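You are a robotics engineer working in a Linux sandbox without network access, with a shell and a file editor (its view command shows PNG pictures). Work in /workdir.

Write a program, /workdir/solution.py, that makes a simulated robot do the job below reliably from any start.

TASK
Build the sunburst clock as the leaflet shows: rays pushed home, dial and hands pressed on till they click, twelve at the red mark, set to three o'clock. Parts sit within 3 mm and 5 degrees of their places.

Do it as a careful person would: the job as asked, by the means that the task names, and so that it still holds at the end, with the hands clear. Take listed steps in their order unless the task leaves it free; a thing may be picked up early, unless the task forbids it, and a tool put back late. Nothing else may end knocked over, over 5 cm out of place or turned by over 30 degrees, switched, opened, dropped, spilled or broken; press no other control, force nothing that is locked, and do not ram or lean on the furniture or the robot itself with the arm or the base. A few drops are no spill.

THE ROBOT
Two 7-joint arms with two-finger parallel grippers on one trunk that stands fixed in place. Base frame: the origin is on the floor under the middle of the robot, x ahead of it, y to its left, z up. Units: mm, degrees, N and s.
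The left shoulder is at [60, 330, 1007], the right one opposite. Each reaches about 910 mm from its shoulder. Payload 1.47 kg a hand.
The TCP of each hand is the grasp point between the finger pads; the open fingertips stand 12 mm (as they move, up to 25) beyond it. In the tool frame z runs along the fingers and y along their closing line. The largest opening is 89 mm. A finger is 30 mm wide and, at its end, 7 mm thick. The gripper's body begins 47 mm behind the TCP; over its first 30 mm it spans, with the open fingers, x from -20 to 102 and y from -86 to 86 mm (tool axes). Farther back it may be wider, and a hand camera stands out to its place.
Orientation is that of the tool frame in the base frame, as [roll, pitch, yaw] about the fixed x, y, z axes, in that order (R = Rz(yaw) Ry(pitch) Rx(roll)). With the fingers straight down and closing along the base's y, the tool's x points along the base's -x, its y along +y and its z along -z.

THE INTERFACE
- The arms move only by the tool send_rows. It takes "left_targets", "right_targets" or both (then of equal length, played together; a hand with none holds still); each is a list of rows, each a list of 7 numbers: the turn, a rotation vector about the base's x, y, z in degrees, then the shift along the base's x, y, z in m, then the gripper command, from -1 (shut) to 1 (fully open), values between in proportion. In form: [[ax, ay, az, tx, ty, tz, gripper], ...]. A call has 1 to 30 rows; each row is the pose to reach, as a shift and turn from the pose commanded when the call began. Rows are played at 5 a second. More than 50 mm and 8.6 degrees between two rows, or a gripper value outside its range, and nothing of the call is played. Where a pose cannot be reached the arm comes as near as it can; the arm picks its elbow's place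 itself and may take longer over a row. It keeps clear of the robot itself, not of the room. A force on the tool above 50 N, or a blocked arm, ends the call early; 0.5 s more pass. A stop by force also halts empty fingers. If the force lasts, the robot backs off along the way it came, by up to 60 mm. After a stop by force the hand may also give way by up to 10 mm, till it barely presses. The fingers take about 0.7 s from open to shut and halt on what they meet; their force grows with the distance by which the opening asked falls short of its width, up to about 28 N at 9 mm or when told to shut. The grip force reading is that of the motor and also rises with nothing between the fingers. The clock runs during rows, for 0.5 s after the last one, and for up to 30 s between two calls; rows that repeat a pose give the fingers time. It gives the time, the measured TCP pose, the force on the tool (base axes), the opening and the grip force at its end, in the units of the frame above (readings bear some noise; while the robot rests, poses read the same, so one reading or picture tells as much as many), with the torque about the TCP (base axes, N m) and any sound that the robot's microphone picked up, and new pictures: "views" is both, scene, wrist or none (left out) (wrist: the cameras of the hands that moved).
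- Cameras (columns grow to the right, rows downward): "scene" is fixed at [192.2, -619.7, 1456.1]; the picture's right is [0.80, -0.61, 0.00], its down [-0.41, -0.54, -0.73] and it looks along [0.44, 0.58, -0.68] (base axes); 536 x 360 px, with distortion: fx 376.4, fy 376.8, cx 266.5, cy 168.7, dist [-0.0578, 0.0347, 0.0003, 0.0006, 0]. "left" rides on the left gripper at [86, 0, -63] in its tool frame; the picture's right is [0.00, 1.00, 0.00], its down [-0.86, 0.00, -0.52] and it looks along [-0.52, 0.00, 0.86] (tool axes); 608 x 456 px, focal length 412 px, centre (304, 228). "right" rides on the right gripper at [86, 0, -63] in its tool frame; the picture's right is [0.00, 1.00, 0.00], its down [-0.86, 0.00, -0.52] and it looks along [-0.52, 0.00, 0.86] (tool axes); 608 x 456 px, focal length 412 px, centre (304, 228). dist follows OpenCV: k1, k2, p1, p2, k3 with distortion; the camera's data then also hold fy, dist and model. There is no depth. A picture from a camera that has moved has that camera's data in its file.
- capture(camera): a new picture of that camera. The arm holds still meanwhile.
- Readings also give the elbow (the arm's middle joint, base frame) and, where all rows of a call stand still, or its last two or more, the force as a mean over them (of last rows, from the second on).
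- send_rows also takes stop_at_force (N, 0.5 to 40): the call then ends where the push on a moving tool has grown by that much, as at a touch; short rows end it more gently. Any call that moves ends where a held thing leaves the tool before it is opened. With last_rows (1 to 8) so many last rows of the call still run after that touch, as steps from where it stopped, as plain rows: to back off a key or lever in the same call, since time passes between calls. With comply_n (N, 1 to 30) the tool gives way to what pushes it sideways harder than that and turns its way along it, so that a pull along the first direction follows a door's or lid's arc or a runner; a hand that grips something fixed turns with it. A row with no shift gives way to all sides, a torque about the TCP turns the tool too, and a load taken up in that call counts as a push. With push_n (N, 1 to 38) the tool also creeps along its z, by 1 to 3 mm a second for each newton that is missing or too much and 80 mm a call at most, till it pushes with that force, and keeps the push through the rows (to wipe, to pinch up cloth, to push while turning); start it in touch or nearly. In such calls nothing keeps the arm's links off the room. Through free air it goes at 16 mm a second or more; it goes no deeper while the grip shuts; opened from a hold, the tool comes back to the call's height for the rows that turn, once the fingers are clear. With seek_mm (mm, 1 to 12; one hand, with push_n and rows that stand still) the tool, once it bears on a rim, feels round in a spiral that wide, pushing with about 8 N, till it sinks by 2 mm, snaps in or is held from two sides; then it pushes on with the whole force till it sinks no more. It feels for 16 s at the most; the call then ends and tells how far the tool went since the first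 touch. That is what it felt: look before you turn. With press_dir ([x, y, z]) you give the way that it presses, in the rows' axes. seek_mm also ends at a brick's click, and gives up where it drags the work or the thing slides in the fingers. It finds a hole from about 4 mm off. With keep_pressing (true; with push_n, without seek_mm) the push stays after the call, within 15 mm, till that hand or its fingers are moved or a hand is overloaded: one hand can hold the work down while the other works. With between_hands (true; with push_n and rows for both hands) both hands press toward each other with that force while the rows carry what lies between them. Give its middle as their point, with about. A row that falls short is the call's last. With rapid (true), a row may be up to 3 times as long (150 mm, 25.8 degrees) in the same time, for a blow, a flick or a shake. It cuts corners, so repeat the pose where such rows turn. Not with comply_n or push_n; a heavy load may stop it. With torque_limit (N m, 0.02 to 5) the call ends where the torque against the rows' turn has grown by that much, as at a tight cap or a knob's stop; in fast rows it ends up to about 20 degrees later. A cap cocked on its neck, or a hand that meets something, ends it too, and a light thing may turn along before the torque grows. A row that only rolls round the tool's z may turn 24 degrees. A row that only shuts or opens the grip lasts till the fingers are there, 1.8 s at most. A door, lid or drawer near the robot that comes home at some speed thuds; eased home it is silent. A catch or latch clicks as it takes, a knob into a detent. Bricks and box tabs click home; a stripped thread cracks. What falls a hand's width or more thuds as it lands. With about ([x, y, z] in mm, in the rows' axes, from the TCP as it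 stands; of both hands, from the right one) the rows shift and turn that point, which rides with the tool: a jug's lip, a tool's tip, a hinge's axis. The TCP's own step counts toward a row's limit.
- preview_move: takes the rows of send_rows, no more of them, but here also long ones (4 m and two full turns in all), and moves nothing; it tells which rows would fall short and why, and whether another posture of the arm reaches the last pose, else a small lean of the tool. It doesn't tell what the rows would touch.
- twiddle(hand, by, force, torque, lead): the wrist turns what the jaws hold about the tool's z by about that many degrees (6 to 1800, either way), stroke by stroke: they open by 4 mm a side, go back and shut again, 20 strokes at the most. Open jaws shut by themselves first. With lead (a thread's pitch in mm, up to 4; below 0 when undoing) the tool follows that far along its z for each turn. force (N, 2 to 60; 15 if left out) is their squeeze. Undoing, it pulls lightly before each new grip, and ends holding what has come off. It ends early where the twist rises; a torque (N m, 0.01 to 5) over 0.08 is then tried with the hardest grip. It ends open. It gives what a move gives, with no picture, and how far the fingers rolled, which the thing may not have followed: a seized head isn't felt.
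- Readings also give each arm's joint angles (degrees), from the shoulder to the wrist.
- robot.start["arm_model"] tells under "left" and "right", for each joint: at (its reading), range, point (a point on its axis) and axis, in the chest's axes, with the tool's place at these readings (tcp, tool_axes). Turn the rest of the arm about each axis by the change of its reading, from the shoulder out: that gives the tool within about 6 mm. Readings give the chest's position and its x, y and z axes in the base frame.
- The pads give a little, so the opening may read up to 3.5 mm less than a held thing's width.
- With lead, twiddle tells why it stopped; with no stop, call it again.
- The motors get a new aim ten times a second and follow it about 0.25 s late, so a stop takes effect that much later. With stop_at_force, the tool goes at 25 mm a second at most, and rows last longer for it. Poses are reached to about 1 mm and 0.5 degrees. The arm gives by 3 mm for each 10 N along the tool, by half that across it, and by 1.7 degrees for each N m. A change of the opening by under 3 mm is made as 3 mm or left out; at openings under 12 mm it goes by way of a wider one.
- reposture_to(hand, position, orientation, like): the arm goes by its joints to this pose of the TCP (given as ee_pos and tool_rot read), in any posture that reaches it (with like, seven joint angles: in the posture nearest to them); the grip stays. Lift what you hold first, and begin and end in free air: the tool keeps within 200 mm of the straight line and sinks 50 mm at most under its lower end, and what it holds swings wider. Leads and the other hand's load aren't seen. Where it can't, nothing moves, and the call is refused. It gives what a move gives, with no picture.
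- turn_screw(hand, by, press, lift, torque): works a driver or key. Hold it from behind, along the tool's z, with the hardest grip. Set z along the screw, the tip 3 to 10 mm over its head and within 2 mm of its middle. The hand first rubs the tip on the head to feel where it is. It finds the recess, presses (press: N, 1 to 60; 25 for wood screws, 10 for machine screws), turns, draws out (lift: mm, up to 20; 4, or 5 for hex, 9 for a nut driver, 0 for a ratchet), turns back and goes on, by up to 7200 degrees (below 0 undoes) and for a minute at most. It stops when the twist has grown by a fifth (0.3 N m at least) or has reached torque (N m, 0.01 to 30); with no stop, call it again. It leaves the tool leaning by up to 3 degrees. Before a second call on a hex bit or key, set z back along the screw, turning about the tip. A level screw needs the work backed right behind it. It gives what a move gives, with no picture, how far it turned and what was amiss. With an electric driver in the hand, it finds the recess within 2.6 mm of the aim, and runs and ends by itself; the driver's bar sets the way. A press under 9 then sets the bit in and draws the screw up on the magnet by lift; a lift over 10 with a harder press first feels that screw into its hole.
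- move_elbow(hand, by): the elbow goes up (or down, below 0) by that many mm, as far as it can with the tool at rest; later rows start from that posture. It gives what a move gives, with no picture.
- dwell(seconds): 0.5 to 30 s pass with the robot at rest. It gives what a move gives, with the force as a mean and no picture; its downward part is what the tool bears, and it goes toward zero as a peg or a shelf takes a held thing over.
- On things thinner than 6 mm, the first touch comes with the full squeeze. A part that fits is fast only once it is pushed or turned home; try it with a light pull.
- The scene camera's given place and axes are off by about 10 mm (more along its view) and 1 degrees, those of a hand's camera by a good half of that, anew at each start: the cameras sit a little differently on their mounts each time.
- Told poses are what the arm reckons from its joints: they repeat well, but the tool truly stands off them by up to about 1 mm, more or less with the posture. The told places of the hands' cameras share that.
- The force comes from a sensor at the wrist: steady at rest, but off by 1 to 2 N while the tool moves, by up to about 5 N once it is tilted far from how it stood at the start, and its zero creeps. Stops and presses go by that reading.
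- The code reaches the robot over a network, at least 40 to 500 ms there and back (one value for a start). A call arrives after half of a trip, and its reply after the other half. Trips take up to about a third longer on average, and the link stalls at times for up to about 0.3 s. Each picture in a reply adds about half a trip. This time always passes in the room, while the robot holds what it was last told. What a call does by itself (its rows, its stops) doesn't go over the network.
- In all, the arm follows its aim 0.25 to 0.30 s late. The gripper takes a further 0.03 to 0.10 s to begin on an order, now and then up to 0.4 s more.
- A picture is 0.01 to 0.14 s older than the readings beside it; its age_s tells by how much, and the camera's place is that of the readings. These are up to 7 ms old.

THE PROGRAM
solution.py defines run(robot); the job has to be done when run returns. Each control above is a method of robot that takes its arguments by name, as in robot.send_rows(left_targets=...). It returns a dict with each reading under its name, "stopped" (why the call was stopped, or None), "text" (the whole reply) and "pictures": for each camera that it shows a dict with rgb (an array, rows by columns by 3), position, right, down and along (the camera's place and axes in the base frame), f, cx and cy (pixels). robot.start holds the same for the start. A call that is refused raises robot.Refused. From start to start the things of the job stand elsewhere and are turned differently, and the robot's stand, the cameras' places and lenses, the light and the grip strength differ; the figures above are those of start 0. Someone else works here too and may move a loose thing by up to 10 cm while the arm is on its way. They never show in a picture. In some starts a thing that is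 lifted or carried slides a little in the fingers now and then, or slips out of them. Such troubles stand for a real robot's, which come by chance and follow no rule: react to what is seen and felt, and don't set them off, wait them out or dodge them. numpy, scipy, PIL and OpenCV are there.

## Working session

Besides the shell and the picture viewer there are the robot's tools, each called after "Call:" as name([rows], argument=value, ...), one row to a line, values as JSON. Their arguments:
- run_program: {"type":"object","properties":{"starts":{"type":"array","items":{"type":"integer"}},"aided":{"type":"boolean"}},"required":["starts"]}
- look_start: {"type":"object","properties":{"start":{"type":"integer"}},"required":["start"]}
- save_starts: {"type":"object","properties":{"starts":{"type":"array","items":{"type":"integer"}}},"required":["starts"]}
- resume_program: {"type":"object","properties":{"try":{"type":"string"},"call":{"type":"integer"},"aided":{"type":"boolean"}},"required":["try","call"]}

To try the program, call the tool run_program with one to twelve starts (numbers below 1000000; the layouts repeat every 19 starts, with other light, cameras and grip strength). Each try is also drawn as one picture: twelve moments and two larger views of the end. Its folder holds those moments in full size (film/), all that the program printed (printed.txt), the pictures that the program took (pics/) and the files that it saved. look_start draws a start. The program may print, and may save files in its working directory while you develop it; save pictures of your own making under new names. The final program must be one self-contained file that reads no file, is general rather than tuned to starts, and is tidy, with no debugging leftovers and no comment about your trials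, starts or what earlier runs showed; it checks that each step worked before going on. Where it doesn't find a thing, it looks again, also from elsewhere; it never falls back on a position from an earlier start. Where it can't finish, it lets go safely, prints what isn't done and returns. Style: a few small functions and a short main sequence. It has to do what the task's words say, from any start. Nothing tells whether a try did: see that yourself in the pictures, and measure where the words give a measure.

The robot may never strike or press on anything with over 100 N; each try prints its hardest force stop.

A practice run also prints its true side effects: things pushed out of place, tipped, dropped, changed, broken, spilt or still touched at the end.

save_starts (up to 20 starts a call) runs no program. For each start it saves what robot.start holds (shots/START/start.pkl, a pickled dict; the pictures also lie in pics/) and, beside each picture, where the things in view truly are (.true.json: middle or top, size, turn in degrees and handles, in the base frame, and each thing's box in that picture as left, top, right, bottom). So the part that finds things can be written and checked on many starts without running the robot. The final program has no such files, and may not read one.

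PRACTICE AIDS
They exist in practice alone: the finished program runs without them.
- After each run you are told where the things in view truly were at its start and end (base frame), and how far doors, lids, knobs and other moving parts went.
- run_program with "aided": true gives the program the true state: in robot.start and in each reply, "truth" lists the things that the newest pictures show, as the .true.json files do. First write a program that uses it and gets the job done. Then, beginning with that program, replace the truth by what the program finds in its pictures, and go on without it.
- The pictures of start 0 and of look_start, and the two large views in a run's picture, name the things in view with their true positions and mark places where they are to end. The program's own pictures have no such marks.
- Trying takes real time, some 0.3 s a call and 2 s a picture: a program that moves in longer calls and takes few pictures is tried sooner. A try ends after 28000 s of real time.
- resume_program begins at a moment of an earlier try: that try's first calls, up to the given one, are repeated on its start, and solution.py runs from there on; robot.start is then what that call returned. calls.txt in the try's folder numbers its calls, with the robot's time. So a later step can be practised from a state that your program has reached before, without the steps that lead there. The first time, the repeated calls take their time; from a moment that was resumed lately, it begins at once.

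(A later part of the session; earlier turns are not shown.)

```bash
cd /workdir; cat s/d_survey.py s/e_handling.py
```

```text
# ---------------------------------------------------------------- finding things

SWEEP = 182           # radius that the clock needs to turn
MAT_HEIGHT = 8
FINGER_ROOM = 25      # from a rod's middle line
GRID = np.stack(np.meshgrid(np.arange(400, 1000, 4.0), np.arange(-800, 600, 4.0), 0.0, indexing="ij"), -1)[:, :, 0]
FINGER_EDGES = Kind("fingers", [], (9, 9, 4, 1, 1, 1), 0.5, lines=np.array([
    (*((a + (b - a) * t) * [1, side, 1]), *(unit(b - a) * [1, side, 1]), 0)
    for side in (1, -1) for t in np.linspace(0.1, 0.9, 10)
    for a, b in np.array([[(-11, 44.58, 10.61), (11, 44.58, 10.61)], [(-14.55, 44.58, -9.4), (-14.55, 44.58, 6.6)],
                          [(15.17, 47.6, 10.34), (15.17, 51.1, 10.34)], [(15.98, 51.42, -3.4), (15.98, 51.42, 8.6)]])]))


class Job:
    """The arms and what is known of the room."""

    def __init__(self, robot):
        readings, self.sounds = dict(robot.start), []   # what was heard since a part last went on the spindle
        self.left, self.right = (Arm(robot, name, readings, self.sounds) for name in ("left", "right"))
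        self.left.partner, self.right.partner = self.right, self.left
        self.table = 730.0                              # its height, measured with the cameras' mounts
        self.clock = Pose([650, 0, 754], np.eye(3))     # middle of the drum's top, x toward the red mark
        self.front = 0.0                                # x of the table's front edge
        self.room = None                                # for each cell of the grid, the bare table round it
        self.spot = None                                # where the clock has room to turn
        self.lanes = {}                                 # headings from which the rays go in
        self.filled = set()                             # sockets that a ray has gone into
        self.nudged = {}                                # for rays just felt to be home, how far out they may seem
        self.missed = []                                # places where a loose part could not be gripped
        self.first_seen = {}                            # where the clock's hands lay when they were first found
        self.placed = []                                # parts on the spindle, from the bottom up

    def nearer_arm(self, point):
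        """The arm on that side; the other makes room."""
        arm = self.left if point[1] > 0 else self.right
        arm.partner.park()
        return arm

    def misses(self, part):
        return sum(apart(part.place, place) < 8 for place in self.missed)

    def clicked(self, kind):
        return kind in self.placed[:-1] or has_click(self.sounds)


def expect(views, kind, guess, doubt):
    pose = locate(views, kind, guess, doubt)
    if pose.score < 0.5:
        raise Setback(f"the {kind.name} is not where it was")
    return pose


def mat_beside(job, view, rod):
    """How far a rod beside the mat must shift along its y to leave the fingers room."""
    flat = Pose(at_height(rod.place, job.table + MAT_HEIGHT), spin(rod.heading))
    if not any(view.green(flat, x, 10) and view.green(flat, x, -10) for x in range(-50, 30, 10)):
        for gap, side in product(range(10, FINGER_ROOM), (1, -1)):
            if any(view.green(flat, x, gap * side) for x in (-13, 0, 13)):
                return float(side * (gap - 1 - FINGER_ROOM))
    return 0.0


def turn_to_go(job, view, kind, ray):
    """Rays go front first, but those by the clock before and those tight by the mat after all others."""
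    tight = kind is ROD and abs(mat_beside(job, view, ray)) > 11
    return ray.score < kind.plain, from_rod(job.clock.place, ray) > SWEEP + 35, tight, ray.place[0]


def sightings(job, arm, kind, wanted):
    """Places where a part seems to be, from one outlook after another."""
    first, arm.trouble = arm.trouble[-1:], []
    for outlook in (*first, *product((665, 580, 780), arm.side * np.array([300, 480, 60]))):
        view = arm.look_down(at_height(outlook, job.table), 470)
        found = [pose for pose in detect(view, kind, job.table, 0.08)
                 if wanted(view, pose) and pose.place[1] * arm.side > -260]
        if kind.lying:
            found.sort(key=lambda pose: turn_to_go(job, view, kind, pose))
        yield from (pose.place for pose in found[:4])


def find(job, arm, kind, hints=(), wanted=lambda view, pose: True, height=250):
    """Gives a view of a part from straight above, and its pose."""
    for place in chain(hints, sightings(job, arm, kind, wanted)):
        view = arm.look_down(place, height)
        found = [pose for pose in detect(view, kind, job.table)
                 if wanted(view, pose) and apart(pose.place, place) < 0.25 * height]
        if found:
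            return view, min(found, key=lambda pose: apart(pose.place, place) if kind.lying else -pose.score)
    raise Setback(f"no {kind.name} is in sight")


def level(job, pose):
    return Pose(at_height(pose.place, job.table + DRUM_HEIGHT), spin(pose.heading))


def see_drum(job, arm):
    """Finds the drum anew. Gives a view from above."""
    view, drum = find(job, arm, DRUM, [job.clock.place], height=370)
    job.clock = level(job, expect([view], DRUM, level(job, drum), (2, 2, 0.3, 0.1, 0.1, 1)))
    return view


def see_fingers(arm, views):
    """A view of the open fingers against the brightest of several backgrounds, and their edges in it."""
    view = View({**views[0].picture, "rgb": np.max([v.rgb for v in views], 0)}, arm, ())
    fits = [locate([view], FINGER_EDGES, view.tool.shifted(off * view.axes[2]), FINGER_EDGES.doubt, 1)
            for off in range(-32, 33, 4)]
    return view, view.edges(FINGER_EDGES.lines, max(fits, key=lambda fit: fit.score), 2)


def calibrate(job, arm):
    """Works out how the camera sits on the hand, from the drum and the fingertips. Gives the table's height."""
    any_scale = replace(DRUM, looks=[(None, DRUM_HEIGHT + off) for off in range(-28, 29, 14)])
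    drum = find(job, arm, any_scale, [job.clock.place], height=400)[1]
    job.clock, outward = drum, arm.outward(drum.place)
    views = [arm.look_at(drum.place + aside * along(outward + 90), distance, tool_axes(outward, 25, outward))
             for distance, aside in ((320, 0), (220, 65), (220, -65), (150, 0))]
    marks = [view.edges(DRUM_MARKS, expect([view], DRUM, drum, (8, 8, 12, 1, 1, 3)), 2) for view in views]
    fingers, tips = see_fingers(arm, views)

    def errors(values):
        for view in (*views, fingers):
            view.set_mount(values[:6])
        pose = drum.nudged([*values[6:9], 0, 0, values[9]])
        return np.concatenate([*(misses(view, seen, pose) / 2 for view, seen in zip(views, marks)),
                               misses(fingers, tips, fingers.tool), values[:3] / 50])

    fit = least_squares(errors, least_squares(errors, np.zeros(10)).x, loss="cauchy", f_scale=0.3)
    if np.percentile(abs(fit.fun), 80) > 0.5 or len(tips[0]) < 40:
        raise Setback(f"the {arm.name} camera's pictures do not agree")
    arm.mount = fit.x[:6]
    return drum(fit.x[6:9])[2] - DRUM_HEIGHT


def bare_table(view, table):
    """Which cells of the grid show plain wood."""
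    red, green, blue = ndimage.gaussian_filter(view.tone, (1.5, 1.5, 0)).transpose(2, 0, 1)
    wood = (green - blue < 0.42) & ((red > 5.55) | (red - green > 0.02) & (green - blue > 0.08) & (green > 4.1))
    return sample(wood * view.clear, view.project(GRID + table * UP)) > 0.5


def front_edge(view, table):
    """Where the picture turns from dark floor to bright table."""
    strip = GRID[:50, abs(GRID[0, :, 1]) < 120] + table * UP
    steps = np.diff(sample(view.rgb, view.project(strip)).mean(2), axis=0)
    return strip[np.argmax(np.median(steps, 1)) + 1, 0, 0]


def room_in(cells):
    return 4.0 * ndimage.distance_transform_edt(cells)


def value_at(cells, points):
    at = np.clip(np.rint((points - GRID[0, 0])[..., :2] / 4).astype(int), 0, np.array(cells.shape) - 1)
    return cells[at[..., 0], at[..., 1]]


def from_rod(points, rod):
    """Distance of points from a rod's middle line, seen from above."""
    x, y, _ = np.moveaxis(Pose(rod.place, spin(rod.heading)).local(points), -1, 0)
    return np.hypot(x - np.clip(x, -64, 50), y)


def survey(job):
    """Gives the cells of bare table and the rods that lie on it."""
    views = []
    for arm, stations in ((job.right, (-20, -245, -470)), (job.left, (60, 300))):
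        arm.partner.park()
        views += [arm.look_down(np.array([685, y, job.table]), 470) for y in stations]
    see_drum(job, job.left)
    return read_table(job, views)


def read_table(job, views):
    job.front = front_edge(views[0], job.table)
    bare = np.any([bare_table(view, job.table) for view in views], 0) | (apart(GRID, job.clock.place) < 80)
    bare &= GRID[..., 0] >= job.front
    labels = ndimage.label(ndimage.binary_opening(bare, np.ones((3, 3))))[0]
    bare = labels == value_at(labels, job.clock.place)
    holes = ndimage.label(~bare)[0]
    bare |= np.bincount(holes.ravel())[holes] < 15
    rods = [rod for view in views[:3] for rod in detect(view, ROD, job.table)]
    return bare, [rod for rod in rods if value_at(room_in(~bare), rod.place) < 30]


def choose_spot(job, bare, rods):
    """Picks the place to work at, and the headings from which the rays can be laid before the drum."""
    x = GRID[..., 0]
    free = bare | (x < job.front + 12)
    near_rod = np.any([np.zeros_like(bare), *(from_rod(GRID, rod) < 22 for rod in rods)], 0)
    cleared = room_in(free | ndimage.binary_closing(free, np.ones((9, 9))) & near_rod)
    merit = np.minimum(cleared, SWEEP + 8) * 10 + 2 * np.minimum(room_in(free), SWEEP + 16)
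    merit -= 0.3 * abs(x - 600) + 0.2 * abs(GRID[..., 1])
    for arm, lane in ((job.left, 60), (job.right, -75)):
        merit -= 20 * np.maximum(apart(GRID + 135 * along(lane), arm.shoulder) - 685, 0)
        merit -= 20 * np.maximum(apart(GRID, arm.shoulder) - (700 if arm is job.left else 750), 0)
    job.room = room_in(bare & ndimage.binary_opening(free, np.ones((11, 11))))
    job.spot = GRID.reshape(-1, 3)[np.argmax(merit - 1e6 * (x < job.front + 80))]
    for arm, kind, reach in ((job.left, WALNUT, 208), (job.right, ROD, 188)):
        def worth(lane):
            room = value_at(cleared, job.spot + reach * along(lane))
            strain = max(apart(job.spot + 135 * along(lane), arm.shoulder) - 695, 0)
            return min(room, 16) - 0.1 * abs(abs(lane) - 75) - strain
        job.lanes[kind] = max(arm.side * np.arange(40, 96, 5), key=worth)

# ---------------------------------------------------------------- handling

CARRY = 70      # height over the table at which parts travel


def lowest(tool, gap, normal=UP):
    """Level of the fingers' lowest corner, along a normal."""
    x, y, z = normal @ tool.axes
    return normal @ tool.place + fingertip(gap) * z - 15 * abs(x) - (gap / 2 + 7) * abs(y)


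def across_flats(dial, heading):
    """The heading nearest to the given one at which the jaws meet two flats of the dial's eight-sided knob."""
    return heading + wrap(dial.heading + 22.5 - heading, 45)


def grip_axes(arm, kind, part):
    """The most upright way to hold a part that the arm can reach, with the camera well off the table."""
    outward, hold = arm.outward(part.place), kind.hold(part)
    heading = across_flats(part, outward) if kind is DIAL else hold.heading
    frame = part.axes if kind is WALNUT else turn(tilt_of(part.axes[:, 2])) @ spin(heading)
    pitches, rolls = (range(-63, 64, 3), [0]) if kind is DIAL else (range(-48, 49, 3), range(-27, 28, 3))
    options = [(abs(pitch) + 2.5 * abs(roll) + flip / 20 + max(abs(wrap(heading + flip - outward)) - 145, 0),
                frame @ turn([roll, 0, 0]) @ turn([0, pitch, 0]) @ tool_axes(flip))
               for pitch, roll, flip in product(pitches, rolls, (0, 180))]
    for _, axes in sorted(options, key=lambda option: option[0]):
        if axes[2, 0] > -0.25 and arm.reaches(hold.place, axes[:, 2]):
            return axes
    raise Setback(f"the {kind.name} is out of reach")


def grip_pose(job, kind, part, axes):
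    """Where the tool grips a part: between the fingertips, toward their low corner if they lean."""
    normal = UP if kind.lying else part.axes[:, 2]
    floor = max(job.table, part.place[2] - kind.under) if kind.lying else normal @ part.place - kind.under
    corner = -10 * np.clip(normal @ axes[:, 0] / 0.42, -1, 1)
    tool = Pose(kind.hold(part)(kind.grip * UP) - axes @ [corner, 0, fingertip(kind.width) - 4.5], axes)
    deepest = min(lowest(tool, gap, normal) for gap in (kind.width, kind.opening))
    clearance = 0.4 if kind is ROD else 1.2
    return tool.shifted(max(0, floor + clearance - deepest) * normal)


def close_on(arm, kind, tool):
    """Comes down round a part and grips it."""
    arm.opening = kind.opening
    if arm.feel(tool) > 6:
        raise Setback(f"the fingers met something on the way to the {kind.name}")
    if arm.readings["stopped"] and kind is not ROD:
        arm.ease(arm.pose.shifted(0.7 * UP))
    arm.grip(kind)


def draw_aside(job, arm, rod, axes, shift):
    """Comes down round a rod, leaning away from the mat, and draws it off the mat's edge. Gives its new pose."""
    away = unit(shift)
    leaning = grip_pose(job, ROD, rod, turn(13 * np.cross(UP, away)) @ axes).shifted(1.5 * away)
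    arm.go(leaning.nudged([0, 0, -25, 0, 0, 0]))
    arm.feel(leaning.shifted(1.2 * UP))
    arm.ease(arm.pose.shifted(shift - 1.5 * away + 0.5 * UP))
    return rod.shifted(shift)


def pick_up(job, arm, kind, view, part):
    """Takes a second, closer look at a part, grips and lifts it. Gives its pose in the tool's frame.

    After misses it tries other holds, the least cluttered first.
    """
    misses = job.misses(part)
    job.missed.append(part.place)
    arm.opening = WIDE_OPEN if kind is DIAL else kind.opening
    for doubt in ((8, 8, 8, *np.multiply(kind.doubt[3:], (1.5, 2.5, 1))), (3, 3, 3, *kind.doubt[3:])):
        tool = grip_pose(job, kind, part, grip_axes(arm, kind, part))
        arm.go(tool.nudged([0, 0, -45, 0, 0, 0]))
        part, before = expect([view, arm.view()], kind, part, doubt), part
        if np.linalg.norm(part.place - before.place) < 12:
            break
    part.place[2] = max(part.place[2], job.table + kind.lying)
    if misses:
        holds = [*sorted(kind.other_holds(), key=lambda hold: view.clutter(hold, part)), kind]
        kind = holds[(misses - 1) % len(holds)]
        arm.opening = kind.opening
    axes = grip_axes(arm, kind, part)
    if misses or np.linalg.norm(turn_vector(axes @ tool.axes.T)) > 20:
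        arm.go(grip_pose(job, kind, part, axes).nudged([0, 0, -45, 0, 0, 0]))
    shift = mat_beside(job, view, part) if kind is ROD and part.place[2] < job.table + 9 else 0
    if abs(shift) > 2:
        part = draw_aside(job, arm, part, axes, shift * along(part.heading + 90))
    close_on(arm, kind, grip_pose(job, kind, part, axes))
    arm.source = arm.pose
    held = arm.pose.inverse() @ part
    held.place[1] = 0
    arm.go(arm.pose.shifted(max(20, job.table + CARRY - part.place[2]) * UP))
    job.missed.pop()
    return held


def bring_over(arm, tool):
    """Carries what the hand holds to just over a pose of the tool."""
    arm.go(Pose(at_height(tool.place, max(arm.tcp[2], tool.place[2] + 20)), tool.axes))
    arm.go(tool.shifted(20 * UP))
    if arm.gap < 5:
        raise Setback("the part has slipped from the fingers")


def lay_down(job, arm, kind, held, pose):
    """Lays a ray on the table, with the jaws level."""
    x = unit(held.axes[:, 0] * [1, 0, 1])
    y = np.array([0, np.sign(held.axes[1, 1]), 0])
    tool = pose @ Pose(held.place, np.c_[x, y, np.cross(x, y)]).inverse()
    tool = tool.shifted(max(0.5, job.table + 1 - lowest(tool, kind.width)) * UP)
    bring_over(arm, tool)
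    arm.feel(tool)
    withdraw(job, arm, kind)


def withdraw(job, arm, kind):
    arm.jaws(kind.opening)
    arm.rise(job.table + 130)


def let_go(job, arm):
    """Puts back or sets down whatever the hand holds, opens it and takes it out of the way."""
    def lift():
        arm.move(arm.pose.shifted(max(0, job.table + 130 - arm.tcp[2]) * UP))

    if arm.tcp[2] < job.table + 120:
        arm.trouble.append(arm.tcp)
    if arm.opening == 0:
        arm.steady_force()
        if arm.gap > 3:
            if arm.source:
                lift()
                arm.move(Pose(at_height(arm.source.place, arm.tcp[2]), arm.source.axes))
                arm.move(arm.source.shifted(20 * UP))
            arm.feel(arm.pose.shifted((job.table - lowest(arm.pose, arm.gap)) * UP))
        arm.jaws(min(arm.gap + 14, WIDE_OPEN))
    lift()
    arm.park()


def grip_spindle(job, arm, toward, camera_side):
    axes = tool_axes(camera_side, 20, toward)
    offset = 10.5 * UP - 22 * axes[:, 2]
    arm.opening = WIDE_OPEN
    arm.go(Pose(job.clock.place + offset + 75 * UP, axes))
    job.clock = level(job, expect([arm.view()], DRUM, job.clock, (6, 6, 0.3, 0.1, 0.1, 4)))
    arm.opening = DRUM.opening
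    arm.go(Pose(job.clock.place + offset + 30 * UP, axes))
    close_on(arm, DRUM, Pose(job.clock.place + offset, axes))


def turn_clock(job, arm, spot, angle):
    """Lifts the clock by its spindle and sets it down on a spot, turned by that angle or a part of it."""
    if apart(job.clock.place, arm.shoulder) > 755:
        arm = job.nearer_arm(job.clock.place)
    angle /= np.ceil(abs(angle) / 75 + 1e-6)
    toward = arm.outward(job.clock.place) - angle / 2
    grip_spindle(job, arm, toward, toward)
    shift, offset = at_height(spot - job.clock.place, 0), arm.tcp - job.clock.place
    lift = UP * (7 if np.linalg.norm(shift) < 12 else 20)
    parts = np.linspace(0, 1, int(max(abs(angle) / 5, np.linalg.norm(shift) / 15)) + 2)
    path = [(0, 0.5), *((t, 1) for t in parts), (1, 1), (1, 0.6), (1, 0.3), (1, 0.1), (1, 0), (1, 0)]
    if not arm.play([(angle * t * UP, spin(angle * t) @ offset - offset + shift * t + lift * up) for t, up in path]):
        raise Setback("the clock did not turn freely")
    job.clock = Pose(job.clock.place + shift, spin(job.clock.heading + angle))
    job.nudged.clear()
    withdraw(job, arm, DRUM)
```

```bash
cd /workdir; cat s/f_rays.py s/g_face.py s/z_main.py
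```

```text
# ---------------------------------------------------------------- the rays

SOCKET_HEIGHT = 11
DRUM_WALL = 60
TENON = 24
DROOP = np.array([0, 0, -1.3, 0, 2.0, 0])       # of a ray in its socket
SOCKETS = {WALNUT: range(0, 360, 60), ROD: range(30, 360, 60)}     # counted from the red mark


def in_socket(job, kind, socket, out=0.0):
    """Pose of a ray in line with a socket, so far short of home."""
    heading = job.clock.heading + socket
    place = job.clock.place + (kind.home + out) * along(heading)
    return Pose(at_height(place, job.table + SOCKET_HEIGHT), spin(heading))


def inspect(job, view, kind):
    """Tells for each socket that holds a ray how far that is short of home."""
    view.hide(job.clock(ring(68, 4, 32)[:, :3]))
    state = {}
    for socket in SOCKETS[kind]:
        fits = [locate([view], kind, in_socket(job, kind, socket, out).nudged(DROOP), (4, 1.5, 0.3, 0.3, 0.3, 1), 1)
                for out in (0, 13)]
        ray, home = max(fits, key=lambda pose: pose.score), in_socket(job, kind, socket)
        out, aside, _ = home.local(ray.place)
        in_line = abs(aside) < 4 and abs(wrap(ray.heading - home.heading)) < 6
        if ray.score > (0.35 if socket in job.filled else 0.55) and in_line and -5 < out < TENON - 3:
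            state[socket] = out
    return state


def clearance(job, points):
    """How far points on the table are from the mats, the table's edge and the clock."""
    fitted = [from_rod(points, in_socket(job, WALNUT, socket, 15)) - 10 for socket in job.filled]
    return np.min([value_at(job.room, points), apart(points, job.clock.place) - DRUM_WALL, *fitted], 0)


def hindrance(job, arm, ray, margin=0):
    """How much room or reach the fingers lack to take a ray off the table from straight above."""
    fingers = ray([(x, y, 0) for x in (-12, 0, 12) for y in (-22, 22)])
    return max(6 - clearance(job, fingers).min(), apart(ray.place, arm.shoulder) - UPRIGHT_REACH, -margin) + margin


def way_out(job, arm, ray):
    """The shortest free way along the table to where a ray can be gripped."""
    body = ray([(x, 0, 0) for x in range(-60, 77, 8)])

    def cost(shift):
        path = body + np.linspace(0.1, 1, 10)[:, None, None] * shift
        scraping = np.maximum(12 - clearance(job, path), 0).max(1)
        hindered = hindrance(job, arm, ray.shifted(shift), 10)
        return np.linalg.norm(shift) + 10 * (hindered + scraping.mean() + scraping[-1])

    return min((way * along(heading) for way in range(20, 180, 10) for heading in range(0, 360, 15)), key=cost)


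def slide_free(job, arm, kind, ray):
    """Sets the shut fingertips on a ray and slides it to a better place."""
    shift = way_out(job, arm, ray)
    axes = arm.least_lean(ray.place, arm.outward(ray.place), 10)
    tool = Pose(ray.place - axes @ [-12, 0, fingertip(0)], axes)
    arm.opening = 0
    arm.go(tool.shifted(45 * UP))
    arm.feel(tool.shifted((job.table + kind.lying - ray.place[2]) * UP))
    parts = [0, 0, *np.linspace(0, 1, int(np.linalg.norm(shift) / 7) + 2), 1]
    arm.play([(np.zeros(3), shift * t) for t in parts], push_n=5, press_dir=[0, 0, -1])
    arm.rise(job.table + 130)
    arm.trouble.append(ray.place + shift)


def tip_over(job, arm):
    """Takes a walnut ray that stands on its edge and lets it go, leaning, before the drum, so that it lies flat."""
    def no_rail(view, ray):
        return max(view.agreement(ON_EDGE, ray.nudged([x, 0, 0, 0, 0, 0])) for x in (-60, 60)) < 0.7 * ray.score

    held = pick_up(job, arm, ON_EDGE, *find(job, arm, ON_EDGE, wanted=no_rail))
    lane = job.lanes[WALNUT]
    axes = tool_axes(lane + 180 * (held.axes[0, 0] < 0), 30, lane - 90)
    tool = Pose(at_height(job.clock.place + 137 * along(lane), job.table + 14) - axes @ held.place, axes)
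    bring_over(arm, tool)
    arm.feel(tool)
    arm.jaws(17)
    arm.ease(arm.pose.shifted(8 * along(lane + 90) - 30 * axes[:, 2]))
    arm.rise(job.table + 130)
    arm.trouble.append(tool.place)


def take_ray(job, arm, kind):
    """Picks up the next loose ray; one that lies badly is slid free first. Gives its pose in the tool's frame."""
    def loose(view, ray):
        x, y, _ = ray.local(job.clock.place)
        entered = abs(y) < 10 and 0 < -x < kind.home + TENON - 3
        seated = any(overlaps(in_socket(job, kind, other), ray) for other in job.filled)
        rail = kind is WALNUT and any(view.green(ray.shifted(4 * UP), 0, side) for side in (-8, 8))
        return not (entered or seated or rail)

    for slides in range(6):
        try:
            view, ray = find(job, arm, kind, wanted=loose)
        except Setback:
            if kind is WALNUT:
                tip_over(job, arm)
            raise
        hemmed_in = job.misses(ray) > 1 or kind is WALNUT and hindrance(job, arm, ray) > 0
        if slides == 5 or not hemmed_in or value_at(job.room, ray.place) == 0:      # a mat would slide along
            break
        slide_free(job, arm, kind, ray)
        job.missed.clear()
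    return pick_up(job, arm, kind, view, ray)


def fetch_ray(job, arm, kind, socket):
    """Brings a loose ray and lays it on the table before a socket."""
    held = take_ray(job, arm, kind)
    finger_room = max(-held.inverse().place[0] - 30, 0)     # for a ray that is held by its tenon
    before = in_socket(job, kind, socket, TENON + 11 + finger_room)
    ray = Pose(at_height(before.place, job.table + kind.lying), before.axes @ turn([0, -kind.sag, 0]))
    lay_down(job, arm, kind, held, ray)
    return ray


def hold_both(job, arm, kind, ray):
    """The other hand takes the spindle, this one the ray, upright. Gives the ray's pose in the tool's frame."""
    arm.opening = WIDE_OPEN
    arm.go(Pose(ray.place + 150 * UP, tool_axes(ray.heading)))
    grip_spindle(job, arm.partner, ray.heading, ray.heading + 180)
    view = arm.view()
    job.clock = level(job, expect([view], DRUM, job.clock, (3, 3, 0.3, 0.1, 0.1, 2)))
    ray = expect([view], kind, ray, (9, 9, 0.3, 0.3, 0.3, 8))
    tool = grip_pose(job, kind, ray, tool_axes(ray.heading))
    arm.opening = kind.opening
    arm.go(tool.shifted(25 * UP))
    close_on(arm, kind, tool)
    held = arm.pose.inverse() @ ray
    held.place[1] = 0
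    return held


def start_tenon(job, arm, kind, socket, held):
    """Lines the ray up with the socket and feels its tenon in. Gives the ray's pose in the tool's frame."""
    mouth, before = (in_socket(job, kind, socket, TENON + gap) for gap in (3, 9))
    arm.ease(arm.pose.shifted((SOCKET_HEIGHT - kind.lying) * UP))
    arm.ease(before @ held.inverse())
    view = arm.view()
    held = view.tool.inverse() @ expect([view], kind, view.tool @ held, (1, 1.5, 0.1, 0.1, 0.1, 4))
    offsets = 1.3 * np.array([(0, 0, 0), (0, 0, 1), (0, 0, -1), (0, 1, 0), (0, -1, 0), (0, 0, 2), (0, 0, -2)])
    if not arm.probe(mouth @ held.inverse(), -9 * mouth.axes[:, 0], offsets @ mouth.axes.T):
        arm.ease(before @ held.inverse())
        raise Setback(f"the {kind.name} does not enter its socket")
    job.filled.add(socket)
    return held


def push_home(job, arm, kind, socket, held):
    """Slides the ray in, then both hands press toward each other and relax."""
    home = in_socket(job, kind, socket)
    inward = -home.axes[:, 0]
    arm.ease(arm.pose.shifted((home.local(arm.pose(held.place))[0] - 1) * inward))
    for stroke in ((2, 4, 6, 6, 6), (-2, -4, -5, -5)):
        against = arm.partner.rows([(np.zeros(3), -inward * way) for way in stroke])
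        if not arm.play([(np.zeros(3), inward * way) for way in stroke], **against):
            raise Setback("the push was stopped")


def fit_ray(job, arm, kind, socket):
    held = hold_both(job, arm, kind, fetch_ray(job, arm, kind, socket))
    push_home(job, arm, kind, socket, start_tenon(job, arm, kind, socket, held))
    job.nudged.clear()
    withdraw(job, arm, kind)
    withdraw(job, arm.partner, DRUM)


def nudge_ray(job, kind, socket, out):
    """Pushes a ray that has worked its way out home again, step by step until the clock's weight holds against it."""
    ray = in_socket(job, kind, socket, out).nudged(DROOP)
    arm = job.nearer_arm(ray.place)
    outward = arm.outward(ray.place)
    heading = outward + wrap(ray.heading - outward, 180)
    tool = grip_pose(job, kind, ray, arm.least_lean(ray.place, heading))
    arm.opening = kind.opening
    arm.go(tool.shifted(80 * UP))
    arm.go(tool.shifted(25 * UP))
    close_on(arm, kind, tool)
    idle, start, inward = arm.steady_force(), arm.tcp, -along(ray.heading)
    for step in (max(out - 4, 0.8), *[0.8] * 8):
        arm.play([(np.zeros(3), inward * step * t) for t in (0.6, 1, 1, 1)])
        left = out - (arm.tcp - start) @ inward
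        if (idle - arm.read("wrist_force")) @ inward > 1.3 or left < -1:
            break
    job.nudged[socket] = min(max(left, 0) + 0.7, job.nudged.get(socket, 0) + 2)
    withdraw(job, arm, kind)


def all_home(job, states, limit):
    """True if no ray sticks out by more than the limit; else the worst is pushed again."""
    proud = [(kind, socket, out) for kind, state in states.items() for socket, out in state.items()
             if out > limit + job.nudged.get(socket, 0)]
    if proud:
        nudge_ray(job, *max(proud, key=lambda ray: ray[2]))
    return not proud


def next_socket(job, kind, empty):
    """The empty socket that takes the least turning. The heavy rods must keep the clock in balance."""
    def cost(socket):
        pull = sum(along(other) for other in SOCKETS[kind] if other == socket or other not in empty)
        lopsided = kind is ROD and np.linalg.norm(pull) > 1.5
        return abs(wrap(job.lanes[kind] - socket - job.clock.heading - 2)) + 180 * lopsided

    return min(empty, key=cost)


def way_to_rest(job):
    """The shift and turn after which the table bears every rod's ball and no ray lies on a mat, if they are needed."""
    stars = {angle: np.array([in_socket(job, kind, socket + angle)([end, 0, 0])
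                              for kind, end in ((ROD, 41), (WALNUT, 75)) for socket in SOCKETS[kind]])
             for angle in range(-30, 31, 5)}

    def fault(shift, angle, margin):
        ends = stars[angle] + shift
        overhang = job.front + margin - 2 - ends[:6, 0].min()
        cramped = margin + 4 - value_at(job.room, ends[ends[:, 0] > job.front + 16]).min()
        strain = apart(job.clock.place + shift, job.left.shoulder) - 721 + margin
        return np.square(np.maximum([overhang, cramped, strain], 0)).sum()

    shifts = [np.array([x, y, 0.0]) for x in range(-6, 90, 3) for y in range(-60, 61, 4)]
    way = min(product(shifts, stars), key=lambda way: fault(*way, 7) + (np.linalg.norm(way[0]) + abs(way[1])) / 10)
    return way if fault(*way, 0) < fault(0, 0, 0) - 4 else None


def fit_rays(job, arm, kind):
    """One step toward six rays of a kind that are home. True once they are."""
    arm.partner.park()
    view = see_drum(job, arm)
    states = {other: inspect(job, view, other) for other in (WALNUT, ROD)}
    job.filled = {*states[WALNUT], *states[ROD]}
    if kind is ROD and len(states[WALNUT]) < 6:
        arm.park()
        arm, kind = arm.partner, WALNUT
    empty = [socket for socket in SOCKETS[kind] if socket not in job.filled]
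    if not all_home(job, states, 3.5 if empty else 1.3):
        return False
    if empty:
        socket = next_socket(job, kind, empty)
        angle = wrap(job.lanes[kind] - socket - job.clock.heading)
        if abs(angle) > 6 or apart(job.clock.place, job.spot) > 6:
            turn_clock(job, arm, job.spot, angle)
        else:
            fit_ray(job, arm, kind, socket)
        return False
    way = kind is ROD and way_to_rest(job)
    if way:
        turn_clock(job, arm, job.clock.place + way[0], way[1])
    return not way

# ---------------------------------------------------------------- dial and hands

STEPS = {DIAL: 14.5, HOUR: 22.5, MINUTE: 28.5}      # over the drum: where each one's stage of the spindle ends
POINTING = {DIAL: 0, HOUR: -90, MINUTE: 0}          # from the red mark, at three o'clock
SPIRAL = [radius * along(a) for radius, step in ((0, 360), (1, 60), (2, 30)) for a in range(0, 360, step)]


def on_spindle(job, kind, heading):
    return Pose(job.clock.place + kind.home * UP, spin(heading))


def see_face(job, arm):
    """Finds the clock with its dial on; the rays tell where the hidden mark is. Gives a view and the dial."""
    def showing(angle):
        rays = [in_socket(job, WALNUT, socket + angle).nudged(DROOP) for socket in SOCKETS[WALNUT]]
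        return np.mean([view.agreement(WALNUT, ray) for ray in rays])

    view, dial = find(job, arm, DIAL, [job.clock.place], height=370)
    job.clock.place[:2] = dial.place[:2]
    dial = expect([view], DIAL, on_spindle(job, DIAL, dial.heading), (2, 2, 0.5, 0.2, 0.2, 1))
    job.clock.place[:2] = dial.place[:2]
    view.hide(job.clock(ring(68, 6, 32)[:, :3]))
    turned_by = max(np.arange(-30, 30, 0.5), key=showing)
    if showing(turned_by) < 0.35:
        raise Setback("the rays do not show round the dial")
    job.clock.axes = spin(job.clock.heading + turned_by)
    return view, dial


def put_on(job, arm, kind, held, dial=None):
    """Lowers the part in the hand over the spindle, nearly to its seat."""
    heading = job.clock.heading + POINTING[kind]
    if kind is DIAL:
        heading = arm.outward(job.clock.place) - heading_of(held.inverse().axes[:, 0])

    def tool(height):
        return Pose(job.clock.place + height * UP, spin(heading)) @ held.inverse()

    above, entered = STEPS[MINUTE] + (6 if kind is DIAL else 4), STEPS[kind] - 2.7
    bring_over(arm, tool(above))
    job.sounds.clear()
    for offsets in ([], SPIRAL[:7], SPIRAL, SPIRAL):
        view = arm.view()
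        held = view.tool.inverse() @ expect([view], kind, view.tool @ held, (3, 3, 1, *kind.doubt[3:5], 8))
        if dial:
            dial = expect([view], DIAL, dial, (3, 3, 0.3, 0.1, 0.1, 2))
            job.clock.place[:2] = dial.place[:2]
        arm.ease(tool(above))
        if arm.probe(tool(above), (entered - above) * UP, offsets):
            break
    else:
        raise Setback(f"the {kind.name} does not slide onto the spindle")
    job.placed.append(kind)
    arm.source = None
    job.nudged.clear()
    arm.ease(arm.pose.shifted((kind.home + (1.5 if kind is DIAL else 2.5) - entered) * UP))


def press(job, arm, limit, twist=0.0):
    """Presses straight down until it clicks or the force is reached, twists if asked, and eases off."""
    start, idle, heard = arm.tcp, arm.steady_force(), len(job.sounds)
    force, sent = np.zeros(3), np.zeros(3)
    slant = UP + 0.27 * along(arm.outward(start))       # the arm gives way in this direction
    while force[2] < limit and start[2] - arm.tcp[2] < 6 and sent[2] > -45 and not has_click(job.sounds[heard:]):
        step = at_height(0.3 * force, 0) - min(3.5, 1 + (limit - force[2]) / 3) * slant
        if not arm.play([(np.zeros(3), step * t) for t in (0.5, 1, 1, 1)]):
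            raise Setback("the press was stopped")
        sent, force = sent + step, arm.read("wrist_force") - idle
    if twist:
        arm.play([(twist * t * UP, np.zeros(3)) for t in np.linspace(0, 1, int(abs(twist) / 4) + 3)])
    arm.play([(np.zeros(3), (arm.tcp - start - sent) * t) for t in (0.3, 0.6, 1, 1)])


def grip_hub(job, arm, kind, part, camera_side):
    """Takes a part that sits on the spindle, from straight above."""
    tool = grip_pose(job, kind, part, tool_axes(camera_side))
    arm.opening = kind.opening
    arm.go(tool.shifted(35 * UP))
    close_on(arm, kind, tool)


def press_top(job, arm, kind, part):
    """Presses on a hand's hub with the fingertips."""
    arm.jaws(7 if kind is HOUR else 2)
    tool = Pose(part.place + (fingertip(arm.opening) + 9) * UP, tool_axes(part.heading))
    arm.go(tool.shifted(15 * UP))
    arm.feel(tool)
    press(job, arm, 38)


def set_right(job, arm, kind, part):
    """Turns a part on the spindle to where it must point and presses it on. True if nothing was left to do."""
    error, clicked = wrap(job.clock.heading + POINTING[kind] - part.heading), job.clicked(kind)
    if clicked and abs(error) < 3:
        return True
    if kind is not DIAL and abs(error) < 3:
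        press_top(job, arm, kind, part)
    else:
        midway = arm.outward(part.place) - error / 2
        camera_side = across_flats(part, midway) if kind is DIAL else midway + wrap(part.heading - midway, 180)
        grip_hub(job, arm, kind, part, camera_side)
        if clicked:
            press(job, arm, 18, twist=error)
        else:
            arm.play([(error * t * UP, np.zeros(3)) for t in np.linspace(0, 1, int(abs(error) / 8) + 3)])
            if abs(error) < 10:
                press(job, arm, 38 if kind is DIAL else 18)
    withdraw(job, arm, kind)
    return False


def fit_dial(job):
    """One step toward a dial that is pressed on with its twelve at the red mark. True once it is."""
    if DIAL in job.placed:
        arm = job.nearer_arm(job.clock.place)
        return set_right(job, arm, DIAL, see_face(job, arm)[1])
    arm = job.right
    with suppress(Setback):
        see_drum(job, arm)
    put_on(job, arm, DIAL, pick_up(job, arm, DIAL, *find(job, arm, DIAL)))
    withdraw(job, arm, DIAL)
    return False


def see_hand(job, arm, kind):
    """Finds a hand that sits on the spindle."""
    view = arm.look_down(job.clock.place, 220)
    dial = expect([view], DIAL, on_spindle(job, DIAL, job.clock.heading), (2, 2, 0.5, 0.2, 0.2, 3))
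    job.clock.place[:2] = dial.place[:2]
    tried = [locate([view], kind, on_spindle(job, kind, job.clock.heading + POINTING[kind] + angle),
                    (0.5, 0.5, 0.3, 0.2, 0.2, 3), 1) for angle in range(-60, 61, 10)]
    guess = max(tried, key=lambda pose: pose.score + view.agreement(kind, pose, DARK))
    hand = locate([view], kind, guess, (6, 6, 0.3, 0.2, 0.2, 3))
    if hand.score < 0.5 or apart(hand.place, dial.place) > 2.5:
        if not job.clicked(kind):
            job.placed.remove(kind)
        raise Setback(f"the {kind.name} is not on the spindle")
    return hand


def bring_hand(job, arm, kind):
    """Presses a loose hand onto the spindle. One that is hard to grip is first laid back where it came from."""
    def fits(view, pose):
        brass = view.colour(pose(ring(5.3, 8, 12)[:, :3]), YELLOW) > 0.2
        return brass == (kind is MINUTE) and apart(pose.place, job.clock.place) > 2.5

    arm.partner.park()
    dial = see_face(job, arm)[1]
    view, hand = find(job, arm, kind, wanted=fits, height=220)
    origin = job.first_seen.setdefault(kind, hand)
    awkward = job.misses(hand) and apart(hand.place, origin.place) > 8
    held = pick_up(job, arm, kind, view, hand)
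    if awkward:
        bring_over(arm, origin @ held.inverse())
        arm.feel(origin @ held.inverse())
    else:
        put_on(job, arm, kind, held, dial)
        press(job, arm, 18)
    withdraw(job, arm, kind)


def fit_hand(job, kind):
    """One step toward a hand that is pressed on and shows three o'clock. True once it is."""
    if kind not in job.placed:
        bring_hand(job, job.left, kind)
        return False
    arm = job.nearer_arm(job.clock.place)
    see_face(job, arm)
    return set_right(job, arm, kind, see_hand(job, arm, kind))


def check_over(job):
    """A last look at the rays and both hands. True if nothing had to be put right."""
    arm = job.nearer_arm(job.clock.place)
    view = see_face(job, arm)[0]
    states = {kind: inspect(job, view, kind) for kind in SOCKETS}
    if sum(map(len, states.values())) < 12:
        raise Setback("a ray is missing")
    if not all_home(job, states, 1.7):
        return False
    return all(set_right(job, arm, kind, see_hand(job, arm, kind)) for kind in (HOUR, MINUTE))

# ---------------------------------------------------------------- the job


def get_ready(job):
    """Calibrates both cameras and picks the place to work at."""
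    for arm in (job.right, job.left):
        if not arm.mount.any():
            arm.partner.park()
            job.table = (calibrate(job, arm) + job.table) / 2 if arm.partner.mount.any() else calibrate(job, arm)
    choose_spot(job, *survey(job))
    return True


def persist(job, step, rounds):
    """Repeats a step until it reports that it is done; after a setback the hands let go first."""
    setbacks = 0
    for _ in range(rounds):
        try:
            if step():
                return True
        except (Setback, job.left.robot.Refused) as setback:
            print("Trying again:", setback)
            for arm in sorted((job.left, job.right), key=lambda arm: arm.tcp[2]):
                let_go(job, arm)
            setbacks += 1
            if setbacks == 10:
                break
    return False


def run(robot):
    job = Job(robot)
    steps = [("finding the drum", lambda: get_ready(job), 5),
             ("walnut rays", lambda: fit_rays(job, job.left, WALNUT), 40),
             ("brass rods", lambda: fit_rays(job, job.right, ROD), 50),
             ("dial", lambda: fit_dial(job), 16),
             ("hour hand", lambda: fit_hand(job, HOUR), 16),
             ("minute hand", lambda: fit_hand(job, MINUTE), 16),
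             ("last check", lambda: check_over(job), 8)]
    while steps and persist(job, *steps[0][1:]):
        steps.pop(0)
        job.left.park()
        job.right.park()
    for arm in (job.left, job.right):
        let_go(job, arm)
        arm.move(Pose([400, 170 * arm.side, 1050], arm.pose.axes))
    print("Not done: " + ", ".join(step[0] for step in steps) if steps else "The clock is built.")
```

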